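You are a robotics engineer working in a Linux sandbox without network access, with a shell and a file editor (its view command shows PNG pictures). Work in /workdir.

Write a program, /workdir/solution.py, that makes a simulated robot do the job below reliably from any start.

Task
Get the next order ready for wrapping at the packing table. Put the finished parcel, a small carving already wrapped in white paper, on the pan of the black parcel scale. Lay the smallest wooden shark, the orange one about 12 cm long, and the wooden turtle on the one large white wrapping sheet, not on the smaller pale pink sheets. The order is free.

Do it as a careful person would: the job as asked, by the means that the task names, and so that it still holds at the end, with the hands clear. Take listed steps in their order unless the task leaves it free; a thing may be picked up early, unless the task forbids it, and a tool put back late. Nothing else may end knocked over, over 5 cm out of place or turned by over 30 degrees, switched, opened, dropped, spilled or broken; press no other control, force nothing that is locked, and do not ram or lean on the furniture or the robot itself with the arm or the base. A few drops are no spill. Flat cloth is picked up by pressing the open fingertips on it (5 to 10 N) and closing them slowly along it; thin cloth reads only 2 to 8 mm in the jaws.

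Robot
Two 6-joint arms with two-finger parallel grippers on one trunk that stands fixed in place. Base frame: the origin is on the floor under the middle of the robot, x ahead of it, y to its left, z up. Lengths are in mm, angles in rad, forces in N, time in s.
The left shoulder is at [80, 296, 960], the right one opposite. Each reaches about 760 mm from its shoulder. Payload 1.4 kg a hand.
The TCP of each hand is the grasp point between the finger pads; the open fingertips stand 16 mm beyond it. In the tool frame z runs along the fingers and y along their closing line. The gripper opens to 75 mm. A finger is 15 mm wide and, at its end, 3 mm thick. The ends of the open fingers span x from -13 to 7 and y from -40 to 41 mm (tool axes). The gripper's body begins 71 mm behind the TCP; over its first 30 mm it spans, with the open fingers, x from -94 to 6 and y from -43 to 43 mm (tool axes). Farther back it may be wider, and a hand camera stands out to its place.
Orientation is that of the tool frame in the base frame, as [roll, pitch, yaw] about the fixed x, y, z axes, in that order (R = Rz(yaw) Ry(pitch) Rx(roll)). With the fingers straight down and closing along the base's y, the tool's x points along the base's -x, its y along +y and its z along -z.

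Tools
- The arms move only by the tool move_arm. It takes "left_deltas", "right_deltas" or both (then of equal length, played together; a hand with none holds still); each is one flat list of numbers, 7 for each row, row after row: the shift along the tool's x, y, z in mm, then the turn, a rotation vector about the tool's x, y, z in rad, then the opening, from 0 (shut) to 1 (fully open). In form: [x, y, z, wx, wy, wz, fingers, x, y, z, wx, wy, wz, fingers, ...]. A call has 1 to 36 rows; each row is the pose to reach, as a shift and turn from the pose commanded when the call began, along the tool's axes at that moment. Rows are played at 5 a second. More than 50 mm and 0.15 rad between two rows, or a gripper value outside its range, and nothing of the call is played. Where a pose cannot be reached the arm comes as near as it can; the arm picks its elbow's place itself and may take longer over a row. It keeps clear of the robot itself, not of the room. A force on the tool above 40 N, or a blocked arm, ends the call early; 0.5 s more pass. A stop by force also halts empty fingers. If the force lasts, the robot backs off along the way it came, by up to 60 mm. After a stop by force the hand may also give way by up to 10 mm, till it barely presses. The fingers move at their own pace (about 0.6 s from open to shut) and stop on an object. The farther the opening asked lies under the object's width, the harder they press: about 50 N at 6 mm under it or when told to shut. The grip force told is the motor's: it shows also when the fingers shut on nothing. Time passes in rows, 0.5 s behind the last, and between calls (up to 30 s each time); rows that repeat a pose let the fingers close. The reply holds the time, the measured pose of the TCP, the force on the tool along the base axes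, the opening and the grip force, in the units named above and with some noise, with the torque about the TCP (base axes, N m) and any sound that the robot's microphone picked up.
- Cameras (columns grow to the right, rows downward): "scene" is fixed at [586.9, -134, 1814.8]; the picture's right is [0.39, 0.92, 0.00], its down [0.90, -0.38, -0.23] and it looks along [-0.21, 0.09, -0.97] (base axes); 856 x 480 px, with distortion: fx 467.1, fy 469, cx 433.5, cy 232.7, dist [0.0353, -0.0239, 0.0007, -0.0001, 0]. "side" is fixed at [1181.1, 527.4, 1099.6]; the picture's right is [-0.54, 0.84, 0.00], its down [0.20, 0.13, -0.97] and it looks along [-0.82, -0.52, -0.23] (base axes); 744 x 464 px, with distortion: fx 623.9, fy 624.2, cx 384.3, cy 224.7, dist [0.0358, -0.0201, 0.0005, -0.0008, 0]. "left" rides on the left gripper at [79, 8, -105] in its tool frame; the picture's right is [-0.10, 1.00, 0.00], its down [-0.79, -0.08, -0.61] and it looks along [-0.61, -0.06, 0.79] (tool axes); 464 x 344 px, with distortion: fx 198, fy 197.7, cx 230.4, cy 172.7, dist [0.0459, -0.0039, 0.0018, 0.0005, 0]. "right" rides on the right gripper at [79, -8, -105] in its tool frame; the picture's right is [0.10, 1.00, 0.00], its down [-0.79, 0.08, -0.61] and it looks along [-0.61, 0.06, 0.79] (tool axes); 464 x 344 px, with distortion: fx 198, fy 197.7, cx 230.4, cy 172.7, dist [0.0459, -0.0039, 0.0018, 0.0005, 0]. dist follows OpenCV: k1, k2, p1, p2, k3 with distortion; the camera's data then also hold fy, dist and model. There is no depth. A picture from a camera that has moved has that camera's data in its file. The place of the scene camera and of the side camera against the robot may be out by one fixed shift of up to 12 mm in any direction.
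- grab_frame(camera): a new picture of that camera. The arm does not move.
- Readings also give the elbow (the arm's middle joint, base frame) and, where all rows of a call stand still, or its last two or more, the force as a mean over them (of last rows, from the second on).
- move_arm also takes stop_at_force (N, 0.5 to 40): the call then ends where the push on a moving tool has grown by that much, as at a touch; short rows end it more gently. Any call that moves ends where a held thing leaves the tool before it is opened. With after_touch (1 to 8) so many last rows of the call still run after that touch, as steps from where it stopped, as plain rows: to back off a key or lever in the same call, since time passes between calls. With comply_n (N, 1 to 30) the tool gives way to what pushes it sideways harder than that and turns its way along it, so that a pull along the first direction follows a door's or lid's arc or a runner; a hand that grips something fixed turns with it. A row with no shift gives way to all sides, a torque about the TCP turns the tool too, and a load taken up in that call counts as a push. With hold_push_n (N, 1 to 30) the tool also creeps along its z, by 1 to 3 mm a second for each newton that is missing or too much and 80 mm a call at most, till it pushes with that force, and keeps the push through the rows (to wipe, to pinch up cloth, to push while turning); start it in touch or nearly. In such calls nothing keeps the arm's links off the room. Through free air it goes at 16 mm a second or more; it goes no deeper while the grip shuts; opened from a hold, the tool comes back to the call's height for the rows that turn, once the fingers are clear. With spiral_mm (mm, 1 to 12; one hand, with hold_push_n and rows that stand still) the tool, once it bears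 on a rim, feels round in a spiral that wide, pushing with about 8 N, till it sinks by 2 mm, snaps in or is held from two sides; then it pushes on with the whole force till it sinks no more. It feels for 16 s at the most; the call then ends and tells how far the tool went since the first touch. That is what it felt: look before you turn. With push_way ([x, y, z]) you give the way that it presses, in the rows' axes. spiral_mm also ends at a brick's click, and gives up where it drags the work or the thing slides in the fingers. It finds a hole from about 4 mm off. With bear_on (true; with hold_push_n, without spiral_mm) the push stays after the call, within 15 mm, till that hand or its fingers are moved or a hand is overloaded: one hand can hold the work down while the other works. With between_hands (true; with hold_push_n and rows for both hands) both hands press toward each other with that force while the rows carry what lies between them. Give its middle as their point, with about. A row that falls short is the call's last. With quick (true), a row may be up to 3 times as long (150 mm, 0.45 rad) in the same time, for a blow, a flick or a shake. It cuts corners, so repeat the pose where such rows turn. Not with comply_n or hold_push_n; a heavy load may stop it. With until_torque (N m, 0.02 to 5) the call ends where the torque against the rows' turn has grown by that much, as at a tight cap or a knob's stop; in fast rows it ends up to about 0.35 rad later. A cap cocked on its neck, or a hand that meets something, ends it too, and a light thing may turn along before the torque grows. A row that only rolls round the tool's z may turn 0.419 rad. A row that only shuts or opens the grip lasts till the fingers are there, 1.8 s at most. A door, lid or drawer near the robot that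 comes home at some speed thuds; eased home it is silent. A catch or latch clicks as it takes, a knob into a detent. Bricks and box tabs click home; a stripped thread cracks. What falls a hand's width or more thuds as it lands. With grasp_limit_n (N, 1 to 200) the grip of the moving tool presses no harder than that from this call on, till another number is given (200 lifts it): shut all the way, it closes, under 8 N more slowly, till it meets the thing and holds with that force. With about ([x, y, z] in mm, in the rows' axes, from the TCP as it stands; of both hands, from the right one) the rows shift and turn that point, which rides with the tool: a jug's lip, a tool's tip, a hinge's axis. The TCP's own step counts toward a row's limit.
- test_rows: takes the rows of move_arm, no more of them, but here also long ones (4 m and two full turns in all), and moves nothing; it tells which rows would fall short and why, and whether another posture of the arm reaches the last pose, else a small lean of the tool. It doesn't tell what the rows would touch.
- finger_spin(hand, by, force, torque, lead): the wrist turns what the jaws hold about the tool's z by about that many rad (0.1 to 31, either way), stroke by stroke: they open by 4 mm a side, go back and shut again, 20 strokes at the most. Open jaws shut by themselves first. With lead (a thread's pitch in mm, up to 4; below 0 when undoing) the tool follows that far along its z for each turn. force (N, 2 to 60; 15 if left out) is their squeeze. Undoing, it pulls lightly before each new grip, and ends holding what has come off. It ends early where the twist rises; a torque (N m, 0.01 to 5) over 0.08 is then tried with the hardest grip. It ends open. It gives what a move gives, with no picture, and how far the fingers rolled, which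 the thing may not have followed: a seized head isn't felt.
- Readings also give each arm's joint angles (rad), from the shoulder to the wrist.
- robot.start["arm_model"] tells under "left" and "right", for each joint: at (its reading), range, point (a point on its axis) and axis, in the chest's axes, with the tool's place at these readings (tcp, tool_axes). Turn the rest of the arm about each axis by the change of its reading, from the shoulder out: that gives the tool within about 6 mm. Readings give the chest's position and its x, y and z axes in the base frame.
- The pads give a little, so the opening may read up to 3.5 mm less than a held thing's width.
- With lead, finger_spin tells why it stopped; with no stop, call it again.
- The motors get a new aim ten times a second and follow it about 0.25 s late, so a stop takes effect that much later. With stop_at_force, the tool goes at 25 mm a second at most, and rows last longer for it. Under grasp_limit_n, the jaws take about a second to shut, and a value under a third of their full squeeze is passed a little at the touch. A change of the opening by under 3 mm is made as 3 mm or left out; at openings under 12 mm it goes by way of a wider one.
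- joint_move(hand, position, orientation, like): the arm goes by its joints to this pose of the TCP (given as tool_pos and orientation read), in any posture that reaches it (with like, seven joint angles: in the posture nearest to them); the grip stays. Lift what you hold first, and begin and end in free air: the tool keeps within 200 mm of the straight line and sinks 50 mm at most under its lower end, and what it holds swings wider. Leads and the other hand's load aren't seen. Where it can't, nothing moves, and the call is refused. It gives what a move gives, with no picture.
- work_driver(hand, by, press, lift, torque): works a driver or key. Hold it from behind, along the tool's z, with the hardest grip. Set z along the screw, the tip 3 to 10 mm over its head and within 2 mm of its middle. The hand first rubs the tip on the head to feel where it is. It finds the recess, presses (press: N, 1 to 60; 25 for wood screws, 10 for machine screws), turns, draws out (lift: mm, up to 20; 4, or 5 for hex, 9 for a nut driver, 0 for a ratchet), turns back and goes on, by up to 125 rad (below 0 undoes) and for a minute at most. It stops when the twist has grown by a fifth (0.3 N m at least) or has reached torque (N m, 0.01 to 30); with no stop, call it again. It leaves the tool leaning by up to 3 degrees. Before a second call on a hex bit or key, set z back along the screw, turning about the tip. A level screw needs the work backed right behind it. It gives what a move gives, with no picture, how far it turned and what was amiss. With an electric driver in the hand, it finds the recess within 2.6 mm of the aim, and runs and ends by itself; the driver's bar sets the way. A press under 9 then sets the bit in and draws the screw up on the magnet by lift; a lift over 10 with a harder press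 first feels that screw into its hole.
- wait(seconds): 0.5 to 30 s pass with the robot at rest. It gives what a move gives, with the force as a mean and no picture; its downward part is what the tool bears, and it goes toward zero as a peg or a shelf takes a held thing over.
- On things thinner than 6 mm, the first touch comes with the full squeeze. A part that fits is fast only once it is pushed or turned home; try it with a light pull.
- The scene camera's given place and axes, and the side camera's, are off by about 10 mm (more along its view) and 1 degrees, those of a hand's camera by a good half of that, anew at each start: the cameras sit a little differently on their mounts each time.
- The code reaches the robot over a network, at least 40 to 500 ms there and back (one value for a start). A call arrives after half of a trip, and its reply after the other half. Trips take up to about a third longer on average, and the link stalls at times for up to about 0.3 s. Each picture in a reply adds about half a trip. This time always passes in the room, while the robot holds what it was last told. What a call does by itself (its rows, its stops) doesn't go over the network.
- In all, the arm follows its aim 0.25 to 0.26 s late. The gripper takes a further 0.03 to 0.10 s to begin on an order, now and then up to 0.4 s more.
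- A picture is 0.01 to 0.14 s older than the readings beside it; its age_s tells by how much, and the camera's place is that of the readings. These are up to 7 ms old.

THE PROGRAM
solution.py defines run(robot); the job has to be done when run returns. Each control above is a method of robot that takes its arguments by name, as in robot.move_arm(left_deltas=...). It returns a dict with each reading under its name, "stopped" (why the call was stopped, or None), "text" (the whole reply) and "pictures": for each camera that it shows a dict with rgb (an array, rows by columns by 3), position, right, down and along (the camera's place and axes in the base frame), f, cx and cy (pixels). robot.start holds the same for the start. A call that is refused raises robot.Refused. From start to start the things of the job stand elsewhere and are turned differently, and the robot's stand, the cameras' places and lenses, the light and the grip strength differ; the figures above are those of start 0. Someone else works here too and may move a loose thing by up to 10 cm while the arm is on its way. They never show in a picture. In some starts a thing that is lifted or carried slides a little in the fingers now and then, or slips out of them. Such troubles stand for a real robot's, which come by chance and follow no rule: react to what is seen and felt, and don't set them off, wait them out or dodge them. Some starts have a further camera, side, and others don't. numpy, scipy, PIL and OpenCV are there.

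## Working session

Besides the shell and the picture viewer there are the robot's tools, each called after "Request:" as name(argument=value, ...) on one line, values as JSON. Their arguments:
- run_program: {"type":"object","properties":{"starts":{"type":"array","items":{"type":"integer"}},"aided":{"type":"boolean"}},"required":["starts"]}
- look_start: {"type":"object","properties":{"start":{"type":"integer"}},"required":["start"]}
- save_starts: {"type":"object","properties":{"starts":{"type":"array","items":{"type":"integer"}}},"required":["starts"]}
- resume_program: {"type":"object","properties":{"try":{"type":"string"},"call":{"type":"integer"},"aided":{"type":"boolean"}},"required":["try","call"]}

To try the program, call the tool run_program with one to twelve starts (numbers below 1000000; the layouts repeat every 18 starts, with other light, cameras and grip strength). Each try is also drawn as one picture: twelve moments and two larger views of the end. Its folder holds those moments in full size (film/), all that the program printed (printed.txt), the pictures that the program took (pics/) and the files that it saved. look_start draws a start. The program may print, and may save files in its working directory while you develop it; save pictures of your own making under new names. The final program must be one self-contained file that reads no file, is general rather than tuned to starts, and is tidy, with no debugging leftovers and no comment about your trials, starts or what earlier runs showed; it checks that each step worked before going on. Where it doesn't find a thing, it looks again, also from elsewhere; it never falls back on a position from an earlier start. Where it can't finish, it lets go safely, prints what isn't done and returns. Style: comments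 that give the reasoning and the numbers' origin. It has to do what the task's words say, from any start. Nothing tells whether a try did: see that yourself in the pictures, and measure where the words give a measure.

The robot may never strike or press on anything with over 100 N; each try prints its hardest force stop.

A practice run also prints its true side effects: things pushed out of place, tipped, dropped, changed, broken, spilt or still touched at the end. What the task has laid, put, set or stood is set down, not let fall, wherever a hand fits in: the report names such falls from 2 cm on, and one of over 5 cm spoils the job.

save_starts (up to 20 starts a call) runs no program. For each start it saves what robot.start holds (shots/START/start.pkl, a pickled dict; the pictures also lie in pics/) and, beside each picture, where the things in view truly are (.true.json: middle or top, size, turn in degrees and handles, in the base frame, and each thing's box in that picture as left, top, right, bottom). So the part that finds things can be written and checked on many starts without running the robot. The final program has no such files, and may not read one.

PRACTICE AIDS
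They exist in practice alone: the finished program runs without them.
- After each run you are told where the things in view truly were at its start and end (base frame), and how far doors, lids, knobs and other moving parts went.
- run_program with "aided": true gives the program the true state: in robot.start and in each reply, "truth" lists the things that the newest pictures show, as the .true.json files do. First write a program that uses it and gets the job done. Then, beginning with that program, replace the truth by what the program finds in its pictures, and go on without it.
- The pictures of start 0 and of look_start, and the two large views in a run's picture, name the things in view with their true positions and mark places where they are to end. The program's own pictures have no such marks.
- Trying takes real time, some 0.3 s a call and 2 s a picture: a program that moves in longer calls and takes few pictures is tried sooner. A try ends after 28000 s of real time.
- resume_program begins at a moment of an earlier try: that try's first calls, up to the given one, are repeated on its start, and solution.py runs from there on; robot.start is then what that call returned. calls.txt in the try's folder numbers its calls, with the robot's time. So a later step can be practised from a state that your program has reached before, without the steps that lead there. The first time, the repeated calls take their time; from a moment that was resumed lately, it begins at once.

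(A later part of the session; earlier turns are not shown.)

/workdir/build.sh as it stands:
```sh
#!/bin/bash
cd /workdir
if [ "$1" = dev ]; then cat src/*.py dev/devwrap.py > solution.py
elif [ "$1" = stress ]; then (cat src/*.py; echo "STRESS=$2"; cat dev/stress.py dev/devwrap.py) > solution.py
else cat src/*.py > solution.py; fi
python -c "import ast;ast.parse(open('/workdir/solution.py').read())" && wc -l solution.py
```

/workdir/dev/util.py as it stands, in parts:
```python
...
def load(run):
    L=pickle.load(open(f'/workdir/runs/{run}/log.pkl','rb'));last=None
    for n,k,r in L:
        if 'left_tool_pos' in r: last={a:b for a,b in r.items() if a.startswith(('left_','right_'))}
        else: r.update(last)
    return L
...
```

```bash
cd /workdir; cat > dev/sh.py <<'E'
import sys,glob,os; sys.path.insert(0,'/workdir/dev')
from util import *
for run in sys.argv[1:]:
    L=load(run); last=None; print(run)
    for i,(n,k,r) in enumerate(L):
        t=[t for t in r.get('truth',[]) if t['name']=='white wrapping sheet']
        if not t: continue
        c=np.array(t[0]['centre'][:2])
        if last is not None and np.linalg.norm(c-last)>1.1:
            for j in range(i-4,i+2):
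                rr=L[j][2]
                print('   ',j,rr.get('stack'),np.array(rr['left_tool_pos']),np.array(rr['left_orientation']),rr['left_grip_width'],np.array(rr['left_wrist_force']),[np.array(t['centre']) for t in rr.get('truth',[]) if t['name']=='white wrapping sheet'])
            print()
        last=c
E
python dev/sh.py 016_start108 015_start25 015_start26 015_start103
```

```text
016_start108
    100 play<touch_down<let_go<put_in_place [503.9 128.3 769.3] [ 3.13 -0.03  1.3 ] 45.2 [-3.6  1.3  2.5] [array([565.,  49., 750.])]
    101 play<touch_down<let_go<put_in_place [504.3 128.3 768.6] [ 3.13 -0.03  1.3 ] 45.2 [-1.8 -0.2  3.6] [array([565.,  49., 750.])]
    102 play<touch_down<let_go<put_in_place [504.2 128.  768.5] [ 3.13 -0.03  1.3 ] 45.2 [-3.1  2.   5.1] [array([565.,  49., 750.])]
    103 play<touch_down<let_go<put_in_place [504.1 128.4 769. ] [ 3.13 -0.03  1.3 ] 45.2 [-2.4  1.9 -0.4] [array([565.,  49., 750.])]
    104 play<set_fingers<let_go<put_in_place [505.6 128.  769.4] [ 3.12 -0.04  1.3 ] 65.3 [ 2.  -0.8  0.3] [array([560.,  53., 750.])]
    105 play<move<let_go<put_in_place [499.5 130.9 811.6] [-3.13 -0.04  1.3 ] 65.3 [-1.4  0.9 -1.7] [array([559.,  54., 750.])]

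    101 play<touch_down<let_go<put_in_place [504.3 128.3 768.6] [ 3.13 -0.03  1.3 ] 45.2 [-1.8 -0.2  3.6] [array([565.,  49., 750.])]
    102 play<touch_down<let_go<put_in_place [504.2 128.  768.5] [ 3.13 -0.03  1.3 ] 45.2 [-3.1  2.   5.1] [array([565.,  49., 750.])]
    103 play<touch_down<let_go<put_in_place [504.1 128.4 769. ] [ 3.13 -0.03  1.3 ] 45.2 [-2.4  1.9 -0.4] [array([565.,  49., 750.])]
    104 play<set_fingers<let_go<put_in_place [505.6 128.  769.4] [ 3.12 -0.04  1.3 ] 65.3 [ 2.  -0.8  0.3] [array([560.,  53., 750.])]
    105 play<move<let_go<put_in_place [499.5 130.9 811.6] [-3.13 -0.04  1.3 ] 65.3 [-1.4  0.9 -1.7] [array([559.,  54., 750.])]
    106 play<move<let_go<put_in_place [505.7 127.9 864.1] [ 3.12 -0.04  1.3 ] 65.3 [ 7.3 -3.2 -2.2] [array([559.,  54., 750.])]

015_start25
    85 play<touch_down<let_go<put_in_place [511.2 -42.2 777.3] [3.1  0.53 2.33] 21.4 [-2.7  2.9  1.4] [array([565.,  49., 750.])]
    86 play<touch_down<let_go<put_in_place [511.7 -42.4 775.5] [3.1  0.53 2.33] 21.4 [-1.8  0.5  2.5] [array([565.,  49., 750.])]
    87 play<touch_down<let_go<put_in_place [511.9 -43.1 772.5] [3.1  0.53 2.33] 21.4 [-1.  -0.2  1.5] [array([565.,  49., 750.])]
    88 play<touch_down<let_go<put_in_place [512.4 -42.9 769.5] [3.1  0.53 2.33] 21.4 [-0.6  0.9  1.6] [array([565.,  49., 750.])]
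    89 play<touch_down<let_go<put_in_place [513.  -44.  769.2] [3.1  0.54 2.32] 21.4 [-1.7  0.1  1.3] [array([567.,  46., 750.])]
    90 play<touch_down<let_go<put_in_place [514.2 -45.  768.4] [3.1  0.54 2.32] 21.4 [-1.4  1.7  3.4] [array([568.,  44., 750.])]

    86 play<touch_down<let_go<put_in_place [511.7 -42.4 775.5] [3.1  0.53 2.33] 21.4 [-1.8  0.5  2.5] [array([565.,  49., 750.])]
    87 play<touch_down<let_go<put_in_place [511.9 -43.1 772.5] [3.1  0.53 2.33] 21.4 [-1.  -0.2  1.5] [array([565.,  49., 750.])]
    88 play<touch_down<let_go<put_in_place [512.4 -42.9 769.5] [3.1  0.53 2.33] 21.4 [-0.6  0.9  1.6] [array([565.,  49., 750.])]
    89 play<touch_down<let_go<put_in_place [513.  -44.  769.2] [3.1  0.54 2.32] 21.4 [-1.7  0.1  1.3] [array([567.,  46., 750.])]
    90 play<touch_down<let_go<put_in_place [514.2 -45.  768.4] [3.1  0.54 2.32] 21.4 [-1.4  1.7  3.4] [array([568.,  44., 750.])]
    91 play<touch_down<let_go<put_in_place [515.9 -46.2 768.4] [3.1  0.55 2.32] 21.4 [-0.7  0.4  3.8] [array([569.,  43., 750.])]

    87 play<touch_down<let_go<put_in_place [511.9 -43.1 772.5] [3.1  0.53 2.33] 21.4 [-1.  -0.2  1.5] [array([565.,  49., 750.])]
    88 play<touch_down<let_go<put_in_place [512.4 -42.9 769.5] [3.1  0.53 2.33] 21.4 [-0.6  0.9  1.6] [array([565.,  49., 750.])]
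    89 play<touch_down<let_go<put_in_place [513.  -44.  769.2] [3.1  0.54 2.32] 21.4 [-1.7  0.1  1.3] [array([567.,  46., 750.])]
    90 play<touch_down<let_go<put_in_place [514.2 -45.  768.4] [3.1  0.54 2.32] 21.4 [-1.4  1.7  3.4] [array([568.,  44., 750.])]
    91 play<touch_down<let_go<put_in_place [515.9 -46.2 768.4] [3.1  0.55 2.32] 21.4 [-0.7  0.4  3.8] [array([569.,  43., 750.])]
    92 play<touch_down<let_go<put_in_place [515.6 -46.4 769.1] [3.1  0.55 2.32] 21.4 [-2.3  2.4  0.9] [array([569.,  43., 750.])]

    89 play<touch_down<let_go<put_in_place [513.  -44.  769.2] [3.1  0.54 2.32] 21.4 [-1.7  0.1  1.3] [array([567.,  46., 750.])]
    90 play<touch_down<let_go<put_in_place [514.2 -45.  768.4] [3.1  0.54 2.32] 21.4 [-1.4  1.7  3.4] [array([568.,  44., 750.])]
    91 play<touch_down<let_go<put_in_place [515.9 -46.2 768.4] [3.1  0.55 2.32] 21.4 [-0.7  0.4  3.8] [array([569.,  43., 750.])]
    92 play<touch_down<let_go<put_in_place [515.6 -46.4 769.1] [3.1  0.55 2.32] 21.4 [-2.3  2.4  0.9] [array([569.,  43., 750.])]
    93 play<set_fingers<let_go<put_in_place [516.7 -46.2 769.5] [3.09 0.55 2.32] 41.6 [0.7 0.1 1.5] [array([564.,  36., 750.])]
    94 play<move<let_go<put_in_place [510.  -40.7 807.7] [3.1  0.51 2.33] 41.6 [ 0.3  0.4 -2.6] [array([562.,  38., 750.])]

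    90 play<touch_down<let_go<put_in_place [514.2 -45.  768.4] [3.1  0.54 2.32] 21.4 [-1.4  1.7  3.4] [array([568.,  44., 750.])]
    91 play<touch_down<let_go<put_in_place [515.9 -46.2 768.4] [3.1  0.55 2.32] 21.4 [-0.7  0.4  3.8] [array([569.,  43., 750.])]
    92 play<touch_down<let_go<put_in_place [515.6 -46.4 769.1] [3.1  0.55 2.32] 21.4 [-2.3  2.4  0.9] [array([569.,  43., 750.])]
    93 play<set_fingers<let_go<put_in_place [516.7 -46.2 769.5] [3.09 0.55 2.32] 41.6 [0.7 0.1 1.5] [array([564.,  36., 750.])]
    94 play<move<let_go<put_in_place [510.  -40.7 807.7] [3.1  0.51 2.33] 41.6 [ 0.3  0.4 -2.6] [array([562.,  38., 750.])]
    95 play<move<let_go<put_in_place [516.2 -48.5 865.6] [3.1  0.55 2.32] 41.6 [ 4.9 -3.3 -0.6] [array([562.,  38., 750.])]

015_start26
    62 play<touch_down<let_go<put_in_place [515.5 -11.1 765.8] [-3.07  0.48  2.12] 21.9 [-2.5  1.6  1.7] [array([565.,  49., 750.])]
    63 play<touch_down<let_go<put_in_place [517.2 -12.2 765.1] [-3.07  0.49  2.12] 21.9 [-1.1 -0.1  2.3] [array([566.,  49., 750.])]
    64 play<touch_down<let_go<put_in_place [517.9 -13.  764.9] [-3.08  0.5   2.12] 21.9 [-1.   1.5  1.6] [array([566.,  48., 750.])]
    65 play<touch_down<let_go<put_in_place [517.8 -12.9 765. ] [-3.08  0.5   2.12] 21.9 [ 1.1 -0.7  0.6] [array([566.,  48., 750.])]
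    66 play<set_fingers<let_go<put_in_place [517.2 -13.1 765.4] [-3.07  0.49  2.12] 42.0 [-1.8  0.7  1.2] [array([577.,  51., 750.])]
    67 play<move<let_go<put_in_place [511.1 -10.2 807.8] [-3.06  0.47  2.13] 42.0 [ 0.2  0.9 -2.6] [array([573.,  53., 750.])]

    63 play<touch_down<let_go<put_in_place [517.2 -12.2 765.1] [-3.07  0.49  2.12] 21.9 [-1.1 -0.1  2.3] [array([566.,  49., 750.])]
    64 play<touch_down<let_go<put_in_place [517.9 -13.  764.9] [-3.08  0.5   2.12] 21.9 [-1.   1.5  1.6] [array([566.,  48., 750.])]
    65 play<touch_down<let_go<put_in_place [517.8 -12.9 765. ] [-3.08  0.5   2.12] 21.9 [ 1.1 -0.7  0.6] [array([566.,  48., 750.])]
    66 play<set_fingers<let_go<put_in_place [517.2 -13.1 765.4] [-3.07  0.49  2.12] 42.0 [-1.8  0.7  1.2] [array([577.,  51., 750.])]
    67 play<move<let_go<put_in_place [511.1 -10.2 807.8] [-3.06  0.47  2.13] 42.0 [ 0.2  0.9 -2.6] [array([573.,  53., 750.])]
    68 play<move<let_go<put_in_place [517.9 -12.2 862.3] [-3.08  0.49  2.12] 42.0 [ 0.2  0.3 -2.2] [array([573.,  53., 750.])]

015_start103
    98 play<touch_down<let_go<put_in_place [523.2 145.  768.1] [3.13 0.05 1.04] 45.2 [-2.6  0.7  2. ] [array([565.,  49., 750.])]
    99 play<touch_down<let_go<put_in_place [524.1 144.7 767.1] [3.12 0.05 1.04] 45.2 [0.1 1.3 3.5] [array([565.,  48., 750.])]
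    100 play<touch_down<let_go<put_in_place [524.1 144.6 766.8] [3.12 0.05 1.04] 45.2 [ 0.  -0.2  5.5] [array([565.,  48., 750.])]
    101 play<touch_down<let_go<put_in_place [523.9 144.9 767.5] [3.12 0.05 1.04] 45.2 [-1.2  0.6  1.6] [array([565.,  49., 750.])]
    102 play<set_fingers<let_go<put_in_place [523.3 145.1 768. ] [3.13 0.05 1.04] 65.3 [ 1.1 -1.1  1.3] [array([568.,  43., 750.])]
    103 play<move<let_go<put_in_place [518.6 147.3 809.5] [-3.13  0.05  1.04] 65.3 [ 0.9 -0.4 -1.7] [array([567.,  44., 750.])]

    99 play<touch_down<let_go<put_in_place [524.1 144.7 767.1] [3.12 0.05 1.04] 45.2 [0.1 1.3 3.5] [array([565.,  48., 750.])]
    100 play<touch_down<let_go<put_in_place [524.1 144.6 766.8] [3.12 0.05 1.04] 45.2 [ 0.  -0.2  5.5] [array([565.,  48., 750.])]
    101 play<touch_down<let_go<put_in_place [523.9 144.9 767.5] [3.12 0.05 1.04] 45.2 [-1.2  0.6  1.6] [array([565.,  49., 750.])]
    102 play<set_fingers<let_go<put_in_place [523.3 145.1 768. ] [3.13 0.05 1.04] 65.3 [ 1.1 -1.1  1.3] [array([568.,  43., 750.])]
    103 play<move<let_go<put_in_place [518.6 147.3 809.5] [-3.13  0.05  1.04] 65.3 [ 0.9 -0.4 -1.7] [array([567.,  44., 750.])]
    104 play<move<let_go<put_in_place [523.6 146.1 865.4] [3.13 0.05 1.04] 65.3 [ 6.1 -2.2 -1.2] [array([567.,  44., 750.])]
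```

Request:
run_program(starts=[209,210,211,212,213,214,215,216,217])

```text
start 209: the program ran to its end; ended at 295 s after 162 calls; force stops 0; side effects: none; picture: runs/020_start209/film.png
truly, at the start (base frame, mm): carving wrapped in paper middle [642.0, -313.0, 766.0], turned 148.0 degrees; parcel scale pan top [447.0, -300.0, 767.0], turned -90.0 degrees; wooden orange shark carving middle [409.0, 375.0, 768.0], turned 119.0 degrees; white wrapping sheet middle [565.0, 49.0, 750.0], its own corners [[414.0, 248.0, 750.0], [448.0, -174.0, 750.0], [685.0, -157.0, 750.0], [717.0, 270.0, 751.0]], 100% lying open; wooden turtle carving middle [493.0, 524.0, 762.0], turned -104.0 degrees; parcel scale tare button middle [343.0, -355.0, 764.0], slid to -0.0 (shut 0.0, open 2.0); parcel scale middle [430.0, -300.0, 757.0], turned -90.0 degrees; wooden pale shark carving middle [652.0, 352.0, 781.0], turned 18.0 degrees; wooden humpback whale carving middle [666.0, 329.0, 769.0], turned 19.0 degrees; large sealed carton middle [656.0, -597.0, 885.0], turned -86.0 degrees; wooden dark shark carving middle [675.0, 387.0, 764.0], turned 7.0 degrees
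truly, at the end (base frame, mm): carving wrapped in paper middle [448.0, -299.0, 782.0], turned 179.0 degrees; parcel scale pan top [447.0, -300.0, 767.0], turned -90.0 degrees; wooden orange shark carving middle [517.0, 66.0, 768.0], turned -135.0 degrees; white wrapping sheet middle [562.0, 55.0, 750.0], its own corners [[410.0, 253.0, 750.0], [445.0, -169.0, 750.0], [682.0, -151.0, 750.0], [713.0, 277.0, 751.0]], 100% lying open; wooden turtle carving middle [482.0, 181.0, 762.0], turned -150.0 degrees; parcel scale tare button middle [343.0, -355.0, 764.0], slid to -0.0 (shut 0.0, open 2.0); parcel scale middle [430.0, -300.0, 757.0], turned -90.0 degrees
truly, parts that move: parcel scale tare button slides from 0 (shut) to 2 (open) mm: -0 at the start, -0 to -0 on the way, -0 at the end; tall table carton front long flap turns from 0 (shut) to 110 (open) degrees: -0 at the start, -0 to -0 on the way, -0 at the end; tall table carton second short flap turns from 0 (shut) to 110 (open) degrees: -0 at the start, -0 to -0 on the way, -0 at the end; tall table carton first short flap turns from 0 (shut) to 110 (open) degrees: -0 at the start, -0 to -0 on the way, -0 at the end; tall table carton back long flap turns from 0 (shut) to 110 (open) degrees: -0 at the start, -0 to -0 on the way, -0 at the end; flat table carton second short flap turns from 0 (shut) to 110 (open) degrees: -0 at the start, -0 to -0 on the way, -0 at the end; flat table carton front long flap turns from 0 (shut) to 110 (open) degrees: -0 at the start, -0 to -0 on the way, -0 at the end
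turtle: it slipped out of the fingers
Done: the parcel is on the scale, the shark and the turtle are on the white sheet.

start 210: the program ran to its end; ended at 309 s after 192 calls; force stops 0; side effects: none; picture: runs/020_start210/film.png
truly, at the start (base frame, mm): carving wrapped in paper middle [577.0, -217.0, 766.0], turned 162.0 degrees; parcel scale pan top [397.0, -300.0, 767.0], turned -90.0 degrees; wooden orange shark carving middle [379.0, 341.0, 768.0], turned 21.0 degrees; white wrapping sheet middle [515.0, 49.0, 750.0], its own corners [[364.0, 248.0, 750.0], [398.0, -174.0, 750.0], [635.0, -157.0, 750.0], [667.0, 270.0, 751.0]], 100% lying open; wooden turtle carving middle [348.0, 461.0, 762.0], turned -4.0 degrees; parcel scale tare button middle [293.0, -355.0, 764.0], slid to -0.0 (shut 0.0, open 2.0); parcel scale middle [380.0, -300.0, 757.0], turned -90.0 degrees; wooden pale shark carving middle [602.0, 352.0, 781.0], turned 18.0 degrees; wooden humpback whale carving middle [616.0, 329.0, 769.0], turned 19.0 degrees; wooden dark shark carving middle [625.0, 387.0, 764.0], turned 7.0 degrees; large sealed carton middle [606.0, -597.0, 885.0], turned -86.0 degrees
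truly, at the end (base frame, mm): carving wrapped in paper middle [396.0, -296.0, 782.0], turned 90.0 degrees; parcel scale pan top [397.0, -300.0, 767.0], turned -90.0 degrees; wooden orange shark carving middle [460.0, 21.0, 768.0], turned 75.0 degrees; white wrapping sheet middle [515.0, 49.0, 750.0], its own corners [[364.0, 248.0, 750.0], [398.0, -174.0, 750.0], [635.0, -157.0, 750.0], [667.0, 270.0, 751.0]], 100% lying open; wooden turtle carving middle [471.0, 154.0, 762.0], turned 30.0 degrees; parcel scale tare button middle [293.0, -355.0, 764.0], slid to -0.0 (shut 0.0, open 2.0); parcel scale middle [380.0, -300.0, 757.0], turned -90.0 degrees; large sealed carton middle [606.0, -597.0, 885.0], turned -86.0 degrees
truly, parts that move: parcel scale tare button slides from 0 (shut) to 2 (open) mm: -0 at the start, -0 to -0 on the way, -0 at the end; tall table carton front long flap turns from 0 (shut) to 110 (open) degrees: -0 at the start, -0 to -0 on the way, -0 at the end; tall table carton second short flap turns from 0 (shut) to 110 (open) degrees: -0 at the start, -0 to -0 on the way, -0 at the end; tall table carton first short flap turns from 0 (shut) to 110 (open) degrees: -0 at the start, -0 to -0 on the way, -0 at the end; flat table carton front long flap turns from 0 (shut) to 110 (open) degrees: -0 at the start, -0 to -0 on the way, -0 at the end; flat table carton second short flap turns from 0 (shut) to 110 (open) degrees: -0 at the start, -0 to -0 on the way, -0 at the end; tall table carton back long flap turns from 0 (shut) to 110 (open) degrees: -0 at the start, -0 to -0 on the way, -0 at the end; deep floor carton second short flap turns from 0 (shut) to 112 (open) degrees: 112 at the start, 112 to 112 on the way, 112 at the end
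turtle: it slipped out of the fingers
turtle: it slipped out of the fingers
turtle: it slipped out of the fingers
Done: the parcel is on the scale, the shark and the turtle are on the white sheet.

start 211: the program ran to its end; ended at 227 s after 142 calls; force stops 0; side effects: none; picture: runs/020_start211/film.png
truly, at the start (base frame, mm): carving wrapped in paper middle [641.0, -248.0, 766.0], turned -51.0 degrees; parcel scale pan top [447.0, -300.0, 767.0], turned -90.0 degrees; wooden orange shark carving middle [456.0, 342.0, 768.0], turned -24.0 degrees; white wrapping sheet middle [565.0, 49.0, 750.0], its own corners [[414.0, 248.0, 750.0], [448.0, -174.0, 750.0], [685.0, -157.0, 750.0], [717.0, 270.0, 751.0]], 100% lying open; wooden turtle carving middle [471.0, 529.0, 762.0], turned -71.0 degrees; parcel scale tare button middle [343.0, -355.0, 764.0], slid to -0.0 (shut 0.0, open 2.0); parcel scale middle [430.0, -300.0, 757.0], turned -90.0 degrees; wooden pale shark carving middle [652.0, 352.0, 781.0], turned 18.0 degrees; wooden humpback whale carving middle [666.0, 329.0, 769.0], turned 19.0 degrees; large sealed carton middle [656.0, -597.0, 885.0], turned -86.0 degrees; wooden dark shark carving middle [675.0, 387.0, 764.0], turned 7.0 degrees
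truly, at the end (base frame, mm): carving wrapped in paper middle [449.0, -293.0, 783.0], turned -91.0 degrees; parcel scale pan top [447.0, -300.0, 767.0], turned -90.0 degrees; wooden orange shark carving middle [517.0, 6.0, 768.0], turned -76.0 degrees; white wrapping sheet middle [565.0, 49.0, 750.0], its own corners [[413.0, 248.0, 750.0], [448.0, -174.0, 750.0], [685.0, -157.0, 750.0], [716.0, 271.0, 751.0]], 100% lying open; wooden turtle carving middle [508.0, 157.0, 762.0], turned 57.0 degrees; parcel scale tare button middle [343.0, -355.0, 764.0], slid to -0.0 (shut 0.0, open 2.0); parcel scale middle [430.0, -300.0, 757.0], turned -90.0 degrees
truly, parts that move: parcel scale tare button slides from 0 (shut) to 2 (open) mm: -0 at the start, -0 to -0 on the way, -0 at the end; tall table carton front long flap turns from 0 (shut) to 110 (open) degrees: -0 at the start, -0 to -0 on the way, -0 at the end; flat table carton front long flap turns from 0 (shut) to 110 (open) degrees: -0 at the start, -0 to -0 on the way, -0 at the end; flat table carton second short flap turns from 0 (shut) to 110 (open) degrees: -0 at the start, -0 to -0 on the way, -0 at the end; flat table carton back long flap turns from 0 (shut) to 110 (open) degrees: -0 at the start, -0 to -0 on the way, -0 at the end; flat table carton first short flap turns from 0 (shut) to 110 (open) degrees: -0 at the start, -0 to -0 on the way, -0 at the end; deep floor carton second short flap turns from 0 (shut) to 112 (open) degrees: 112 at the start, 112 to 112 on the way, 112 at the end
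Done: the parcel is on the scale, the shark and the turtle are on the white sheet.

start 212: the program ran to its end; ended at 216 s after 130 calls; force stops 0; side effects: none; picture: runs/020_start212/film.png
truly, at the start (base frame, mm): carving wrapped in paper middle [627.0, -222.0, 766.0], turned 163.0 degrees; parcel scale pan top [397.0, -300.0, 767.0], turned -90.0 degrees; wooden orange shark carving middle [369.0, 357.0, 768.0], turned 18.0 degrees; white wrapping sheet middle [515.0, 49.0, 750.0], its own corners [[364.0, 248.0, 750.0], [398.0, -174.0, 750.0], [635.0, -157.0, 750.0], [667.0, 270.0, 751.0]], 100% lying open; wooden turtle carving middle [415.0, 502.0, 762.0], turned 71.0 degrees; parcel scale tare button middle [293.0, -355.0, 764.0], slid to -0.0 (shut 0.0, open 2.0); parcel scale middle [380.0, -300.0, 757.0], turned -90.0 degrees; large sealed carton middle [606.0, -597.0, 885.0], turned -86.0 degrees; wooden pale shark carving middle [602.0, 352.0, 781.0], turned 18.0 degrees; wooden humpback whale carving middle [616.0, 329.0, 769.0], turned 19.0 degrees; wooden dark shark carving middle [625.0, 387.0, 764.0], turned 7.0 degrees
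truly, at the end (base frame, mm): carving wrapped in paper middle [397.0, -301.0, 782.0], turned 179.0 degrees; parcel scale pan top [397.0, -300.0, 767.0], turned -90.0 degrees; wooden orange shark carving middle [466.0, 9.0, 768.0], turned 79.0 degrees; white wrapping sheet middle [515.0, 49.0, 750.0], its own corners [[364.0, 248.0, 750.0], [398.0, -174.0, 750.0], [635.0, -157.0, 750.0], [667.0, 270.0, 751.0]], 100% lying open; wooden turtle carving middle [477.0, 154.0, 762.0], turned 33.0 degrees; parcel scale tare button middle [293.0, -355.0, 764.0], slid to -0.0 (shut 0.0, open 2.0); parcel scale middle [380.0, -300.0, 757.0], turned -90.0 degrees; large sealed carton middle [606.0, -597.0, 885.0], turned -86.0 degrees
truly, parts that move: parcel scale tare button slides from 0 (shut) to 2 (open) mm: -0 at the start, -0 to -0 on the way, -0 at the end; tall table carton front long flap turns from 0 (shut) to 110 (open) degrees: -0 at the start, -0 to -0 on the way, -0 at the end; tall table carton first short flap turns from 0 (shut) to 110 (open) degrees: -0 at the start, -0 to -0 on the way, -0 at the end; tall table carton back long flap turns from 0 (shut) to 110 (open) degrees: -0 at the start, -0 to -0 on the way, -0 at the end; flat table carton front long flap turns from 0 (shut) to 110 (open) degrees: -0 at the start, -0 to -0 on the way, -0 at the end; flat table carton second short flap turns from 0 (shut) to 110 (open) degrees: -0 at the start, -0 to -0 on the way, -0 at the end; flat table carton back long flap turns from 0 (shut) to 110 (open) degrees: -0 at the start, -0 to -0 on the way, -0 at the end
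Done: the parcel is on the scale, the shark and the turtle are on the white sheet.

start 213: the program ran to its end; ended at 251 s after 146 calls; force stops 0; side effects: none; picture: runs/020_start213/film.png
truly, at the start (base frame, mm): carving wrapped in paper middle [568.0, -299.0, 766.0], turned -92.0 degrees; parcel scale pan top [397.0, -300.0, 767.0], turned -90.0 degrees; wooden orange shark carving middle [362.0, 366.0, 768.0], turned 175.0 degrees; white wrapping sheet middle [515.0, 49.0, 750.0], its own corners [[364.0, 248.0, 750.0], [398.0, -174.0, 750.0], [635.0, -157.0, 750.0], [667.0, 270.0, 751.0]], 100% lying open; wooden turtle carving middle [384.0, 499.0, 762.0], turned 62.0 degrees; parcel scale tare button middle [293.0, -355.0, 764.0], slid to -0.0 (shut 0.0, open 2.0); parcel scale middle [380.0, -300.0, 757.0], turned -90.0 degrees; wooden pale shark carving middle [602.0, 352.0, 781.0], turned 18.0 degrees; wooden humpback whale carving middle [616.0, 329.0, 769.0], turned 19.0 degrees; large sealed carton middle [606.0, -597.0, 885.0], turned -86.0 degrees; wooden dark shark carving middle [625.0, 387.0, 764.0], turned 7.0 degrees
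truly, at the end (base frame, mm): carving wrapped in paper middle [401.0, -300.0, 783.0], turned -1.0 degrees; parcel scale pan top [397.0, -300.0, 767.0], turned -90.0 degrees; wooden orange shark carving middle [477.0, -8.0, 768.0], turned -105.0 degrees; white wrapping sheet middle [515.0, 44.0, 750.0], its own corners [[360.0, 240.0, 750.0], [402.0, -181.0, 750.0], [639.0, -160.0, 750.0], [663.0, 268.0, 751.0]], 100% lying open; wooden turtle carving middle [464.0, 139.0, 762.0], turned -1.0 degrees; parcel scale tare button middle [293.0, -355.0, 764.0], slid to -0.0 (shut 0.0, open 2.0); parcel scale middle [380.0, -300.0, 757.0], turned -90.0 degrees; large sealed carton middle [606.0, -597.0, 885.0], turned -86.0 degrees
truly, parts that move: parcel scale tare button slides from 0 (shut) to 2 (open) mm: -0 at the start, -0 to -0 on the way, -0 at the end; tall table carton front long flap turns from 0 (shut) to 110 (open) degrees: -0 at the start, -0 to -0 on the way, -0 at the end; tall table carton second short flap turns from 0 (shut) to 110 (open) degrees: -0 at the start, -0 to -0 on the way, -0 at the end; tall table carton first short flap turns from 0 (shut) to 110 (open) degrees: -0 at the start, -0 to -0 on the way, -0 at the end; tall table carton back long flap turns from 0 (shut) to 110 (open) degrees: -0 at the start, -0 to -0 on the way, -0 at the end; flat table carton second short flap turns from 0 (shut) to 110 (open) degrees: -0 at the start, -0 to -0 on the way, -0 at the end; flat table carton front long flap turns from 0 (shut) to 110 (open) degrees: -0 at the start, -0 to -0 on the way, -0 at the end
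turtle: it is no longer where it was
Done: the parcel is on the scale, the shark and the turtle are on the white sheet.

start 214: the program ran to its end; ended at 225 s after 134 calls; force stops 0; side effects: none; picture: runs/020_start214/film.png
truly, at the start (base frame, mm): carving wrapped in paper middle [569.0, -237.0, 766.0], turned 136.0 degrees; parcel scale pan top [397.0, -300.0, 767.0], turned -90.0 degrees; wooden orange shark carving middle [368.0, 306.0, 768.0], turned -1.0 degrees; white wrapping sheet middle [515.0, 49.0, 750.0], its own corners [[364.0, 248.0, 750.0], [398.0, -174.0, 750.0], [635.0, -157.0, 750.0], [667.0, 270.0, 751.0]], 100% lying open; wooden turtle carving middle [382.0, 467.0, 762.0], turned -32.0 degrees; parcel scale tare button middle [293.0, -355.0, 764.0], slid to -0.0 (shut 0.0, open 2.0); parcel scale middle [380.0, -300.0, 757.0], turned -90.0 degrees; wooden pale shark carving middle [602.0, 352.0, 781.0], turned 18.0 degrees; wooden humpback whale carving middle [616.0, 329.0, 769.0], turned 19.0 degrees; wooden dark shark carving middle [625.0, 387.0, 764.0], turned 7.0 degrees; large sealed carton middle [606.0, -597.0, 885.0], turned -86.0 degrees
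truly, at the end (base frame, mm): carving wrapped in paper middle [398.0, -298.0, 782.0], turned 180.0 degrees; parcel scale pan top [397.0, -300.0, 767.0], turned -90.0 degrees; wooden orange shark carving middle [463.0, -23.0, 768.0], turned -71.0 degrees; white wrapping sheet middle [515.0, 49.0, 750.0], its own corners [[364.0, 248.0, 750.0], [398.0, -174.0, 750.0], [635.0, -157.0, 750.0], [667.0, 270.0, 751.0]], 100% lying open; wooden turtle carving middle [465.0, 125.0, 762.0], turned 2.0 degrees; parcel scale tare button middle [293.0, -355.0, 764.0], slid to -0.0 (shut 0.0, open 2.0); parcel scale middle [380.0, -300.0, 757.0], turned -90.0 degrees; large sealed carton middle [606.0, -597.0, 885.0], turned -86.0 degrees
truly, parts that move: parcel scale tare button slides from 0 (shut) to 2 (open) mm: -0 at the start, -0 to -0 on the way, -0 at the end; tall table carton front long flap turns from 0 (shut) to 110 (open) degrees: -0 at the start, -0 to -0 on the way, -0 at the end; tall table carton second short flap turns from 0 (shut) to 110 (open) degrees: -0 at the start, -0 to -0 on the way, -0 at the end; tall table carton first short flap turns from 0 (shut) to 110 (open) degrees: -0 at the start, -0 to -0 on the way, -0 at the end; flat table carton front long flap turns from 0 (shut) to 110 (open) degrees: -0 at the start, -0 to -0 on the way, -0 at the end; tall table carton back long flap turns from 0 (shut) to 110 (open) degrees: -0 at the start, -0 to -0 on the way, -0 at the end; flat table carton second short flap turns from 0 (shut) to 110 (open) degrees: -0 at the start, -0 to -0 on the way, -0 at the end
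Done: the parcel is on the scale, the shark and the turtle are on the white sheet.

start 215: the program ran to its end; ended at 300 s after 174 calls; force stops 0; side effects: none; picture: runs/020_start215/film.png
truly, at the start (base frame, mm): carving wrapped in paper middle [665.0, -262.0, 766.0], turned -175.0 degrees; parcel scale pan top [447.0, -300.0, 767.0], turned -90.0 degrees; wooden orange shark carving middle [400.0, 388.0, 768.0], turned 77.0 degrees; white wrapping sheet middle [565.0, 49.0, 750.0], its own corners [[414.0, 248.0, 750.0], [448.0, -174.0, 750.0], [685.0, -157.0, 750.0], [717.0, 270.0, 751.0]], 100% lying open; wooden turtle carving middle [438.0, 530.0, 762.0], turned -37.0 degrees; parcel scale tare button middle [343.0, -355.0, 764.0], slid to -0.0 (shut 0.0, open 2.0); parcel scale middle [430.0, -300.0, 757.0], turned -90.0 degrees; large sealed carton middle [656.0, -597.0, 885.0], turned -86.0 degrees; wooden pale shark carving middle [652.0, 352.0, 781.0], turned 18.0 degrees; wooden humpback whale carving middle [666.0, 329.0, 769.0], turned 19.0 degrees
truly, at the end (base frame, mm): carving wrapped in paper middle [439.0, -296.0, 782.0], turned -180.0 degrees; parcel scale pan top [447.0, -300.0, 767.0], turned -90.0 degrees; wooden orange shark carving middle [538.0, 13.0, 768.0], turned -42.0 degrees; white wrapping sheet middle [566.0, 49.0, 750.0], its own corners [[414.0, 247.0, 750.0], [449.0, -175.0, 750.0], [686.0, -157.0, 750.0], [717.0, 271.0, 751.0]], 100% lying open; wooden turtle carving middle [515.0, 170.0, 762.0], turned 62.0 degrees; parcel scale tare button middle [343.0, -355.0, 764.0], slid to -0.0 (shut 0.0, open 2.0); parcel scale middle [430.0, -300.0, 757.0], turned -90.0 degrees
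truly, parts that move: parcel scale tare button slides from 0 (shut) to 2 (open) mm: -0 at the start, -0 to -0 on the way, -0 at the end; tall table carton front long flap turns from 0 (shut) to 110 (open) degrees: -0 at the start, -0 to -0 on the way, -0 at the end; tall table carton first short flap turns from 0 (shut) to 110 (open) degrees: -0 at the start, -0 to -0 on the way, -0 at the end; tall table carton back long flap turns from 0 (shut) to 110 (open) degrees: -0 at the start, -0 to -0 on the way, -0 at the end; flat table carton second short flap turns from 0 (shut) to 110 (open) degrees: -0 at the start, -0 to -0 on the way, -0 at the end; flat table carton front long flap turns from 0 (shut) to 110 (open) degrees: -0 at the start, -0 to -0 on the way, -0 at the end; flat table carton back long flap turns from 0 (shut) to 110 (open) degrees: -0 at the start, -0 to -0 on the way, -0 at the end
parcel: it is no longer where it was
parcel: it is no longer where it was
Done: the parcel is on the scale, the shark and the turtle are on the white sheet.

start 216: the program ran to its end; ended at 256 s after 170 calls; force stops 0; side effects: none; picture: runs/020_start216/film.png
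truly, at the start (base frame, mm): carving wrapped in paper middle [634.0, -265.0, 766.0], turned 22.0 degrees; parcel scale pan top [447.0, -300.0, 767.0], turned -90.0 degrees; wooden orange shark carving middle [451.0, 328.0, 768.0], turned 2.0 degrees; white wrapping sheet middle [565.0, 49.0, 750.0], its own corners [[414.0, 248.0, 750.0], [448.0, -174.0, 750.0], [685.0, -157.0, 750.0], [717.0, 270.0, 751.0]], 100% lying open; wooden turtle carving middle [448.0, 418.0, 762.0], turned 173.0 degrees; parcel scale tare button middle [343.0, -355.0, 764.0], slid to -0.0 (shut 0.0, open 2.0); parcel scale middle [430.0, -300.0, 757.0], turned -90.0 degrees; large sealed carton middle [656.0, -597.0, 885.0], turned -86.0 degrees
truly, at the end (base frame, mm): carving wrapped in paper middle [451.0, -295.0, 783.0], turned -7.0 degrees; parcel scale pan top [447.0, -300.0, 767.0], turned -90.0 degrees; wooden orange shark carving middle [517.0, 82.0, 768.0], turned -133.0 degrees; white wrapping sheet middle [565.0, 50.0, 750.0], its own corners [[417.0, 251.0, 750.0], [445.0, -172.0, 750.0], [682.0, -158.0, 750.0], [720.0, 269.0, 751.0]], 100% lying open; wooden turtle carving middle [537.0, -41.0, 762.0], turned 147.0 degrees; parcel scale tare button middle [343.0, -355.0, 764.0], slid to -0.0 (shut 0.0, open 2.0); parcel scale middle [430.0, -300.0, 757.0], turned -90.0 degrees
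truly, parts that move: parcel scale tare button slides from 0 (shut) to 2 (open) mm: -0 at the start, -0 to -0 on the way, -0 at the end; tall table carton front long flap turns from 0 (shut) to 110 (open) degrees: -0 at the start, -0 to -0 on the way, -0 at the end; tall table carton first short flap turns from 0 (shut) to 110 (open) degrees: -0 at the start, -0 to -0 on the way, -0 at the end; tall table carton back long flap turns from 0 (shut) to 110 (open) degrees: -0 at the start, -0 to -0 on the way, -0 at the end; tall table carton second short flap turns from 0 (shut) to 110 (open) degrees: -0 at the start, -0 to -0 on the way, -0 at the end; flat table carton front long flap turns from 0 (shut) to 110 (open) degrees: -0 at the start, -0 to -0 on the way, -0 at the end; flat table carton second short flap turns from 0 (shut) to 110 (open) degrees: -0 at the start, -0 to -0 on the way, -0 at the end
parcel: it slipped out of the fingers
Done: the parcel is on the scale, the shark and the turtle are on the white sheet.

start 217: the program ran to its end; ended at 193 s after 126 calls; force stops 0; side effects: none; picture: runs/020_start217/film.png
truly, at the start (base frame, mm): carving wrapped in paper middle [642.0, -261.0, 766.0], turned -169.0 degrees; parcel scale pan top [397.0, -300.0, 767.0], turned -90.0 degrees; wooden orange shark carving middle [401.0, 328.0, 768.0], turned 2.0 degrees; white wrapping sheet middle [515.0, 49.0, 750.0], its own corners [[364.0, 248.0, 750.0], [398.0, -174.0, 750.0], [635.0, -157.0, 750.0], [667.0, 270.0, 751.0]], 100% lying open; wooden turtle carving middle [409.0, 421.0, 762.0], turned -18.0 degrees; parcel scale tare button middle [293.0, -355.0, 764.0], slid to -0.0 (shut 0.0, open 2.0); parcel scale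 middle [380.0, -300.0, 757.0], turned -90.0 degrees; large sealed carton middle [606.0, -597.0, 885.0], turned -86.0 degrees; wooden pale shark carving middle [602.0, 352.0, 781.0], turned 18.0 degrees; wooden humpback whale carving middle [616.0, 329.0, 769.0], turned 19.0 degrees
truly, at the end (base frame, mm): carving wrapped in paper middle [398.0, -295.0, 782.0], turned 179.0 degrees; parcel scale pan top [397.0, -300.0, 767.0], turned -90.0 degrees; wooden orange shark carving middle [469.0, 0.0, 768.0], turned 80.0 degrees; white wrapping sheet middle [515.0, 49.0, 750.0], its own corners [[364.0, 248.0, 750.0], [398.0, -174.0, 750.0], [635.0, -157.0, 750.0], [667.0, 270.0, 751.0]], 100% lying open; wooden turtle carving middle [459.0, 160.0, 762.0], turned 2.0 degrees; parcel scale tare button middle [293.0, -355.0, 764.0], slid to -0.0 (shut 0.0, open 2.0); parcel scale middle [380.0, -300.0, 757.0], turned -90.0 degrees; large sealed carton middle [606.0, -597.0, 885.0], turned -86.0 degrees
truly, parts that move: parcel scale tare button slides from 0 (shut) to 2 (open) mm: -0 at the start, -0 to -0 on the way, -0 at the end; tall table carton front long flap turns from 0 (shut) to 110 (open) degrees: -0 at the start, -0 to -0 on the way, -0 at the end; tall table carton second short flap turns from 0 (shut) to 110 (open) degrees: -0 at the start, -0 to -0 on the way, -0 at the end; tall table carton first short flap turns from 0 (shut) to 110 (open) degrees: -0 at the start, -0 to -0 on the way, -0 at the end; tall table carton back long flap turns from 0 (shut) to 110 (open) degrees: -0 at the start, -0 to -0 on the way, -0 at the end; flat table carton second short flap turns from 0 (shut) to 110 (open) degrees: -0 at the start, -0 to -0 on the way, -0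 at the end; flat table carton front long flap turns from 0 (shut) to 110 (open) degrees: -0 at the start, -0 to -0 on the way, -0 at the end
Done: the parcel is on the scale, the shark and the turtle are on the white sheet.
```

```bash
cd /workdir; cp solution.py dev/final_v1.py; cp -r src src_v5; ./build.sh dev; cat dev/gs.py; cat dev/sl.py
```

```text
1278 solution.py
"""grip statistics"""
import sys,os;sys.path.insert(0,'/workdir/dev')
from util import *
out=[]
for d in sorted(glob.glob('/workdir/runs/*')):
    run=os.path.basename(d)
    if run[:3]<sys.argv[1] or not os.path.exists(d+'/notes.pkl'): continue
    L=load(run);N=pickle.load(open(d+'/notes.pkl','rb'))
    for i,(n,k,r) in enumerate(L):
        if n=='move_arm' and 'set_fingers<take' in r['stack']:
            x=[x for x in N if x[1]=='sight' and x[0]<i and x[5] is not None][-1]
            _,_,side,th,e,res,slant,reading,eye=x[:9]
            b=L[i-1][2];at=np.array(b[side+'_tool_pos']);A=slant.T@Rot.from_euler('xyz',b[side+'_orientation']).as_matrix()
            w={'turtle':23,'shark':11,'parcel':25}[th]
            tips=np.array([[xx,s*w,16] for s in(1,-1) for xx in(6.5,-5.2)])@A.T+at
            h=tips[:,2].reshape(2,2).min(1)-res[1][2]
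            loc=(at+A@[0,0,10]-res[1])@res[2]
            rise=r[side+'_tool_pos'][2]-at[2]
            lean=np.degrees(np.arcsin(-A[2,0]))
            out.append((th,h.max(),f"{run[:3]}_{run[9:]}#{i} tips {h.min():.1f} {h.max():.1f} loc {loc[0]:.1f} {loc[1]:.1f} lean {lean:.0f} rise {rise:.1f} w {r[side+'_grip_width']} next {L[i+1][2][side+'_grip_width']} {'STOP' if r['stopped'] else ''}"))
for th in sys.argv[2:]:
    print(th)
    for o in sorted(o for o in out if o[0]==th): print('  ',o[2])
"""slides in the fingers during carries"""
import sys,os;sys.path.insert(0,'/workdir/dev')
from util import *
NM={'wooden orange shark carving':'shark','wooden turtle carving':'turtle','carving wrapped in paper':'parcel'}
n=0
for d in sorted(glob.glob('/workdir/runs/*')):
    run=os.path.basename(d)
    if run[:3]<sys.argv[1] or not os.path.exists(d+'/notes.pkl'): continue
    L=load(run);N=pickle.load(open(d+'/notes.pkl','rb'))
    for i,(nn,k,r) in enumerate(L):
        if nn=='move_arm' and 'set_fingers<take' in r['stack'] and r.get('truth'):
            x=[x for x in N if x[1]=='sight' and x[0]<i][-1];side,th=x[2],x[3]
            def rel(r):
                t=[t for t in r.get('truth',[]) if NM.get(t['name'])==th]
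                if not t: return None
                A=Rot.from_euler('xyz',r[side+'_orientation']).as_matrix()
                return (np.array(t[0]['centre'])-r[side+'_tool_pos']),t[0]['centre'][2],r[side+'_grip_width']
            j=i;R=[]
            while j<len(L) and not ('set_fingers<let_go' in L[j][2]['stack']):
                q=rel(L[j][2])
                if q: R.append((j,*q))
                j+=1
            n+=1
            if len(R)<3: continue
            dz=np.array([q[1][2] for q in R]);ok=np.array([q[3]>.6*R[0][3] for q in R])
            if not ok.any(): continue
            if (dz[0]-dz[ok]).max()>7 or not ok.all(): print(run,th,i,'drop',' '.join(f'{dz[0]-a:.0f}/{q[2]-R[0][2]:.0f}'+('' if o else 'X') for a,q,o in zip(dz,R,ok)))
print(n)
```

Request:
run_program(starts=[208,210,209], aided=true)

```text
start 208: the program ran to its end; ended at 201 s after 139 calls; force stops 0; side effects: none; picture: runs/021_start208/film.png
truly, at the start (base frame, mm): carving wrapped in paper middle [579.0, -326.0, 766.0], turned -88.0 degrees; parcel scale pan top [397.0, -300.0, 767.0], turned -90.0 degrees; wooden orange shark carving middle [388.0, 372.0, 768.0], turned 10.0 degrees; white wrapping sheet middle [515.0, 49.0, 750.0], its own corners [[364.0, 248.0, 750.0], [398.0, -174.0, 750.0], [635.0, -157.0, 750.0], [667.0, 270.0, 751.0]], 100% lying open; wooden turtle carving middle [395.0, 468.0, 762.0], turned -80.0 degrees; parcel scale tare button middle [293.0, -355.0, 764.0], slid to -0.0 (shut 0.0, open 2.0); parcel scale middle [380.0, -300.0, 757.0], turned -90.0 degrees; wooden humpback whale carving middle [616.0, 329.0, 769.0], turned 19.0 degrees; wooden pale shark carving middle [602.0, 352.0, 781.0], turned 18.0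 degrees; large sealed carton middle [606.0, -597.0, 885.0], turned -86.0 degrees; wooden dark shark carving middle [625.0, 387.0, 764.0], turned 7.0 degrees
truly, at the end (base frame, mm): carving wrapped in paper middle [394.0, -297.0, 782.0], turned -91.0 degrees; parcel scale pan top [397.0, -300.0, 767.0], turned -90.0 degrees; wooden orange shark carving middle [476.0, -43.0, 768.0], turned -55.0 degrees; white wrapping sheet middle [515.0, 49.0, 750.0], its own corners [[364.0, 248.0, 750.0], [397.0, -174.0, 750.0], [634.0, -158.0, 750.0], [667.0, 269.0, 751.0]], 100% lying open; wooden turtle carving middle [453.0, 106.0, 762.0], turned 78.0 degrees; parcel scale tare button middle [293.0, -355.0, 764.0], slid to -0.0 (shut 0.0, open 2.0); parcel scale middle [380.0, -300.0, 757.0], turned -90.0 degrees; large sealed carton middle [606.0, -597.0, 885.0], turned -86.0 degrees
truly, parts that move: parcel scale tare button slides from 0 (shut) to 2 (open) mm: -0 at the start, -0 to -0 on the way, -0 at the end; tall table carton front long flap turns from 0 (shut) to 110 (open) degrees: -0 at the start, -0 to -0 on the way, -0 at the end; tall table carton second short flap turns from 0 (shut) to 110 (open) degrees: -0 at the start, -0 to -0 on the way, -0 at the end; tall table carton first short flap turns from 0 (shut) to 110 (open) degrees: -0 at the start, -0 to -0 on the way, -0 at the end; tall table carton back long flap turns from 0 (shut) to 110 (open) degrees: -0 at the start, -0 to -0 on the way, -0 at the end; flat table carton second short flap turns from 0 (shut) to 110 (open) degrees: -0 at the start, -0 to -0 on the way, -0 at the end; flat table carton front long flap turns from 0 (shut) to 110 (open) degrees: -0 at the start, -0 to -0 on the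 way, -0 at the end
Done: the parcel is on the scale, the shark and the turtle are on the white sheet.

start 210: the program ran to its end; ended at 215 s after 136 calls; force stops 0; side effects: none; picture: runs/021_start210/film.png
truly, at the start (base frame, mm): carving wrapped in paper middle [577.0, -217.0, 766.0], turned 162.0 degrees; parcel scale pan top [397.0, -300.0, 767.0], turned -90.0 degrees; wooden orange shark carving middle [379.0, 341.0, 768.0], turned 21.0 degrees; white wrapping sheet middle [515.0, 49.0, 750.0], its own corners [[364.0, 248.0, 750.0], [398.0, -174.0, 750.0], [635.0, -157.0, 750.0], [667.0, 270.0, 751.0]], 100% lying open; wooden turtle carving middle [348.0, 461.0, 762.0], turned -4.0 degrees; parcel scale tare button middle [293.0, -355.0, 764.0], slid to -0.0 (shut 0.0, open 2.0); parcel scale middle [380.0, -300.0, 757.0], turned -90.0 degrees; wooden pale shark carving middle [602.0, 352.0, 781.0], turned 18.0 degrees; wooden humpback whale carving middle [616.0, 329.0, 769.0], turned 19.0 degrees; wooden dark shark carving middle [625.0, 387.0, 764.0], turned 7.0 degrees; large sealed carton middle [606.0, -597.0, 885.0], turned -86.0 degrees
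truly, at the end (base frame, mm): carving wrapped in paper middle [397.0, -296.0, 782.0], turned 90.0 degrees; parcel scale pan top [397.0, -300.0, 767.0], turned -90.0 degrees; wooden orange shark carving middle [493.0, -46.0, 768.0], turned -59.0 degrees; white wrapping sheet middle [515.0, 46.0, 750.0], its own corners [[363.0, 244.0, 750.0], [400.0, -178.0, 750.0], [637.0, -159.0, 750.0], [666.0, 268.0, 751.0]], 100% lying open; wooden turtle carving middle [472.0, 99.0, 762.0], turned 57.0 degrees; parcel scale tare button middle [293.0, -355.0, 764.0], slid to -0.0 (shut 0.0, open 2.0); parcel scale middle [380.0, -300.0, 757.0], turned -90.0 degrees; large sealed carton middle [606.0, -597.0, 885.0], turned -86.0 degrees
truly, parts that move: parcel scale tare button slides from 0 (shut) to 2 (open) mm: -0 at the start, -0 to -0 on the way, -0 at the end; tall table carton front long flap turns from 0 (shut) to 110 (open) degrees: -0 at the start, -0 to -0 on the way, -0 at the end; tall table carton second short flap turns from 0 (shut) to 110 (open) degrees: -0 at the start, -0 to -0 on the way, -0 at the end; tall table carton first short flap turns from 0 (shut) to 110 (open) degrees: -0 at the start, -0 to -0 on the way, -0 at the end; flat table carton front long flap turns from 0 (shut) to 110 (open) degrees: -0 at the start, -0 to -0 on the way, -0 at the end; flat table carton second short flap turns from 0 (shut) to 110 (open) degrees: -0 at the start, -0 to -0 on the way, -0 at the end; tall table carton back long flap turns from 0 (shut) to 110 (open) degrees: -0 at the start, -0 to -0 on the way, -0 at the end; deep floor carton second short flap turns from 0 (shut) to 112 (open) degrees: 112 at the start, 112 to 112 on the way, 112 at the end
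Done: the parcel is on the scale, the shark and the turtle are on the white sheet.

start 209: the program ran to its end; ended at 329 s after 175 calls; force stops 0; side effects: none; picture: runs/021_start209/film.png
truly, at the start (base frame, mm): carving wrapped in paper middle [642.0, -313.0, 766.0], turned 148.0 degrees; parcel scale pan top [447.0, -300.0, 767.0], turned -90.0 degrees; wooden orange shark carving middle [409.0, 375.0, 768.0], turned 119.0 degrees; white wrapping sheet middle [565.0, 49.0, 750.0], its own corners [[414.0, 248.0, 750.0], [448.0, -174.0, 750.0], [685.0, -157.0, 750.0], [717.0, 270.0, 751.0]], 100% lying open; wooden turtle carving middle [493.0, 524.0, 762.0], turned -104.0 degrees; parcel scale tare button middle [343.0, -355.0, 764.0], slid to -0.0 (shut 0.0, open 2.0); parcel scale middle [430.0, -300.0, 757.0], turned -90.0 degrees; wooden pale shark carving middle [652.0, 352.0, 781.0], turned 18.0 degrees; wooden humpback whale carving middle [666.0, 329.0, 769.0], turned 19.0 degrees; large sealed carton middle [656.0, -597.0, 885.0], turned -86.0 degrees; wooden dark shark carving middle [675.0, 387.0, 764.0], turned 7.0 degrees
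truly, at the end (base frame, mm): carving wrapped in paper middle [445.0, -298.0, 782.0], turned 180.0 degrees; parcel scale pan top [447.0, -300.0, 767.0], turned -90.0 degrees; wooden orange shark carving middle [517.0, 61.0, 768.0], turned -134.0 degrees; white wrapping sheet middle [565.0, 49.0, 750.0], its own corners [[414.0, 248.0, 750.0], [447.0, -174.0, 750.0], [684.0, -157.0, 750.0], [717.0, 270.0, 751.0]], 100% lying open; wooden turtle carving middle [492.0, 179.0, 762.0], turned -148.0 degrees; parcel scale tare button middle [343.0, -355.0, 764.0], slid to -0.0 (shut 0.0, open 2.0); parcel scale middle [430.0, -300.0, 757.0], turned -90.0 degrees
truly, parts that move: parcel scale tare button slides from 0 (shut) to 2 (open) mm: -0 at the start, -0 to -0 on the way, -0 at the end; tall table carton front long flap turns from 0 (shut) to 110 (open) degrees: -0 at the start, -0 to -0 on the way, -0 at the end; tall table carton second short flap turns from 0 (shut) to 110 (open) degrees: -0 at the start, -0 to -0 on the way, -0 at the end; tall table carton first short flap turns from 0 (shut) to 110 (open) degrees: -0 at the start, -0 to -0 on the way, -0 at the end; tall table carton back long flap turns from 0 (shut) to 110 (open) degrees: -0 at the start, -0 to -0 on the way, -0 at the end; flat table carton second short flap turns from 0 (shut) to 110 (open) degrees: -0 at the start, -0 to -0 on the way, -0 at the end; flat table carton front long flap turns from 0 (shut) to 110 (open) degrees: -0 at the start, -0 to -0 on the way, -0 at the end
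parcel: it is no longer where it was
turtle: it slipped out of the fingers
Done: the parcel is on the scale, the shark and the turtle are on the white sheet.
```

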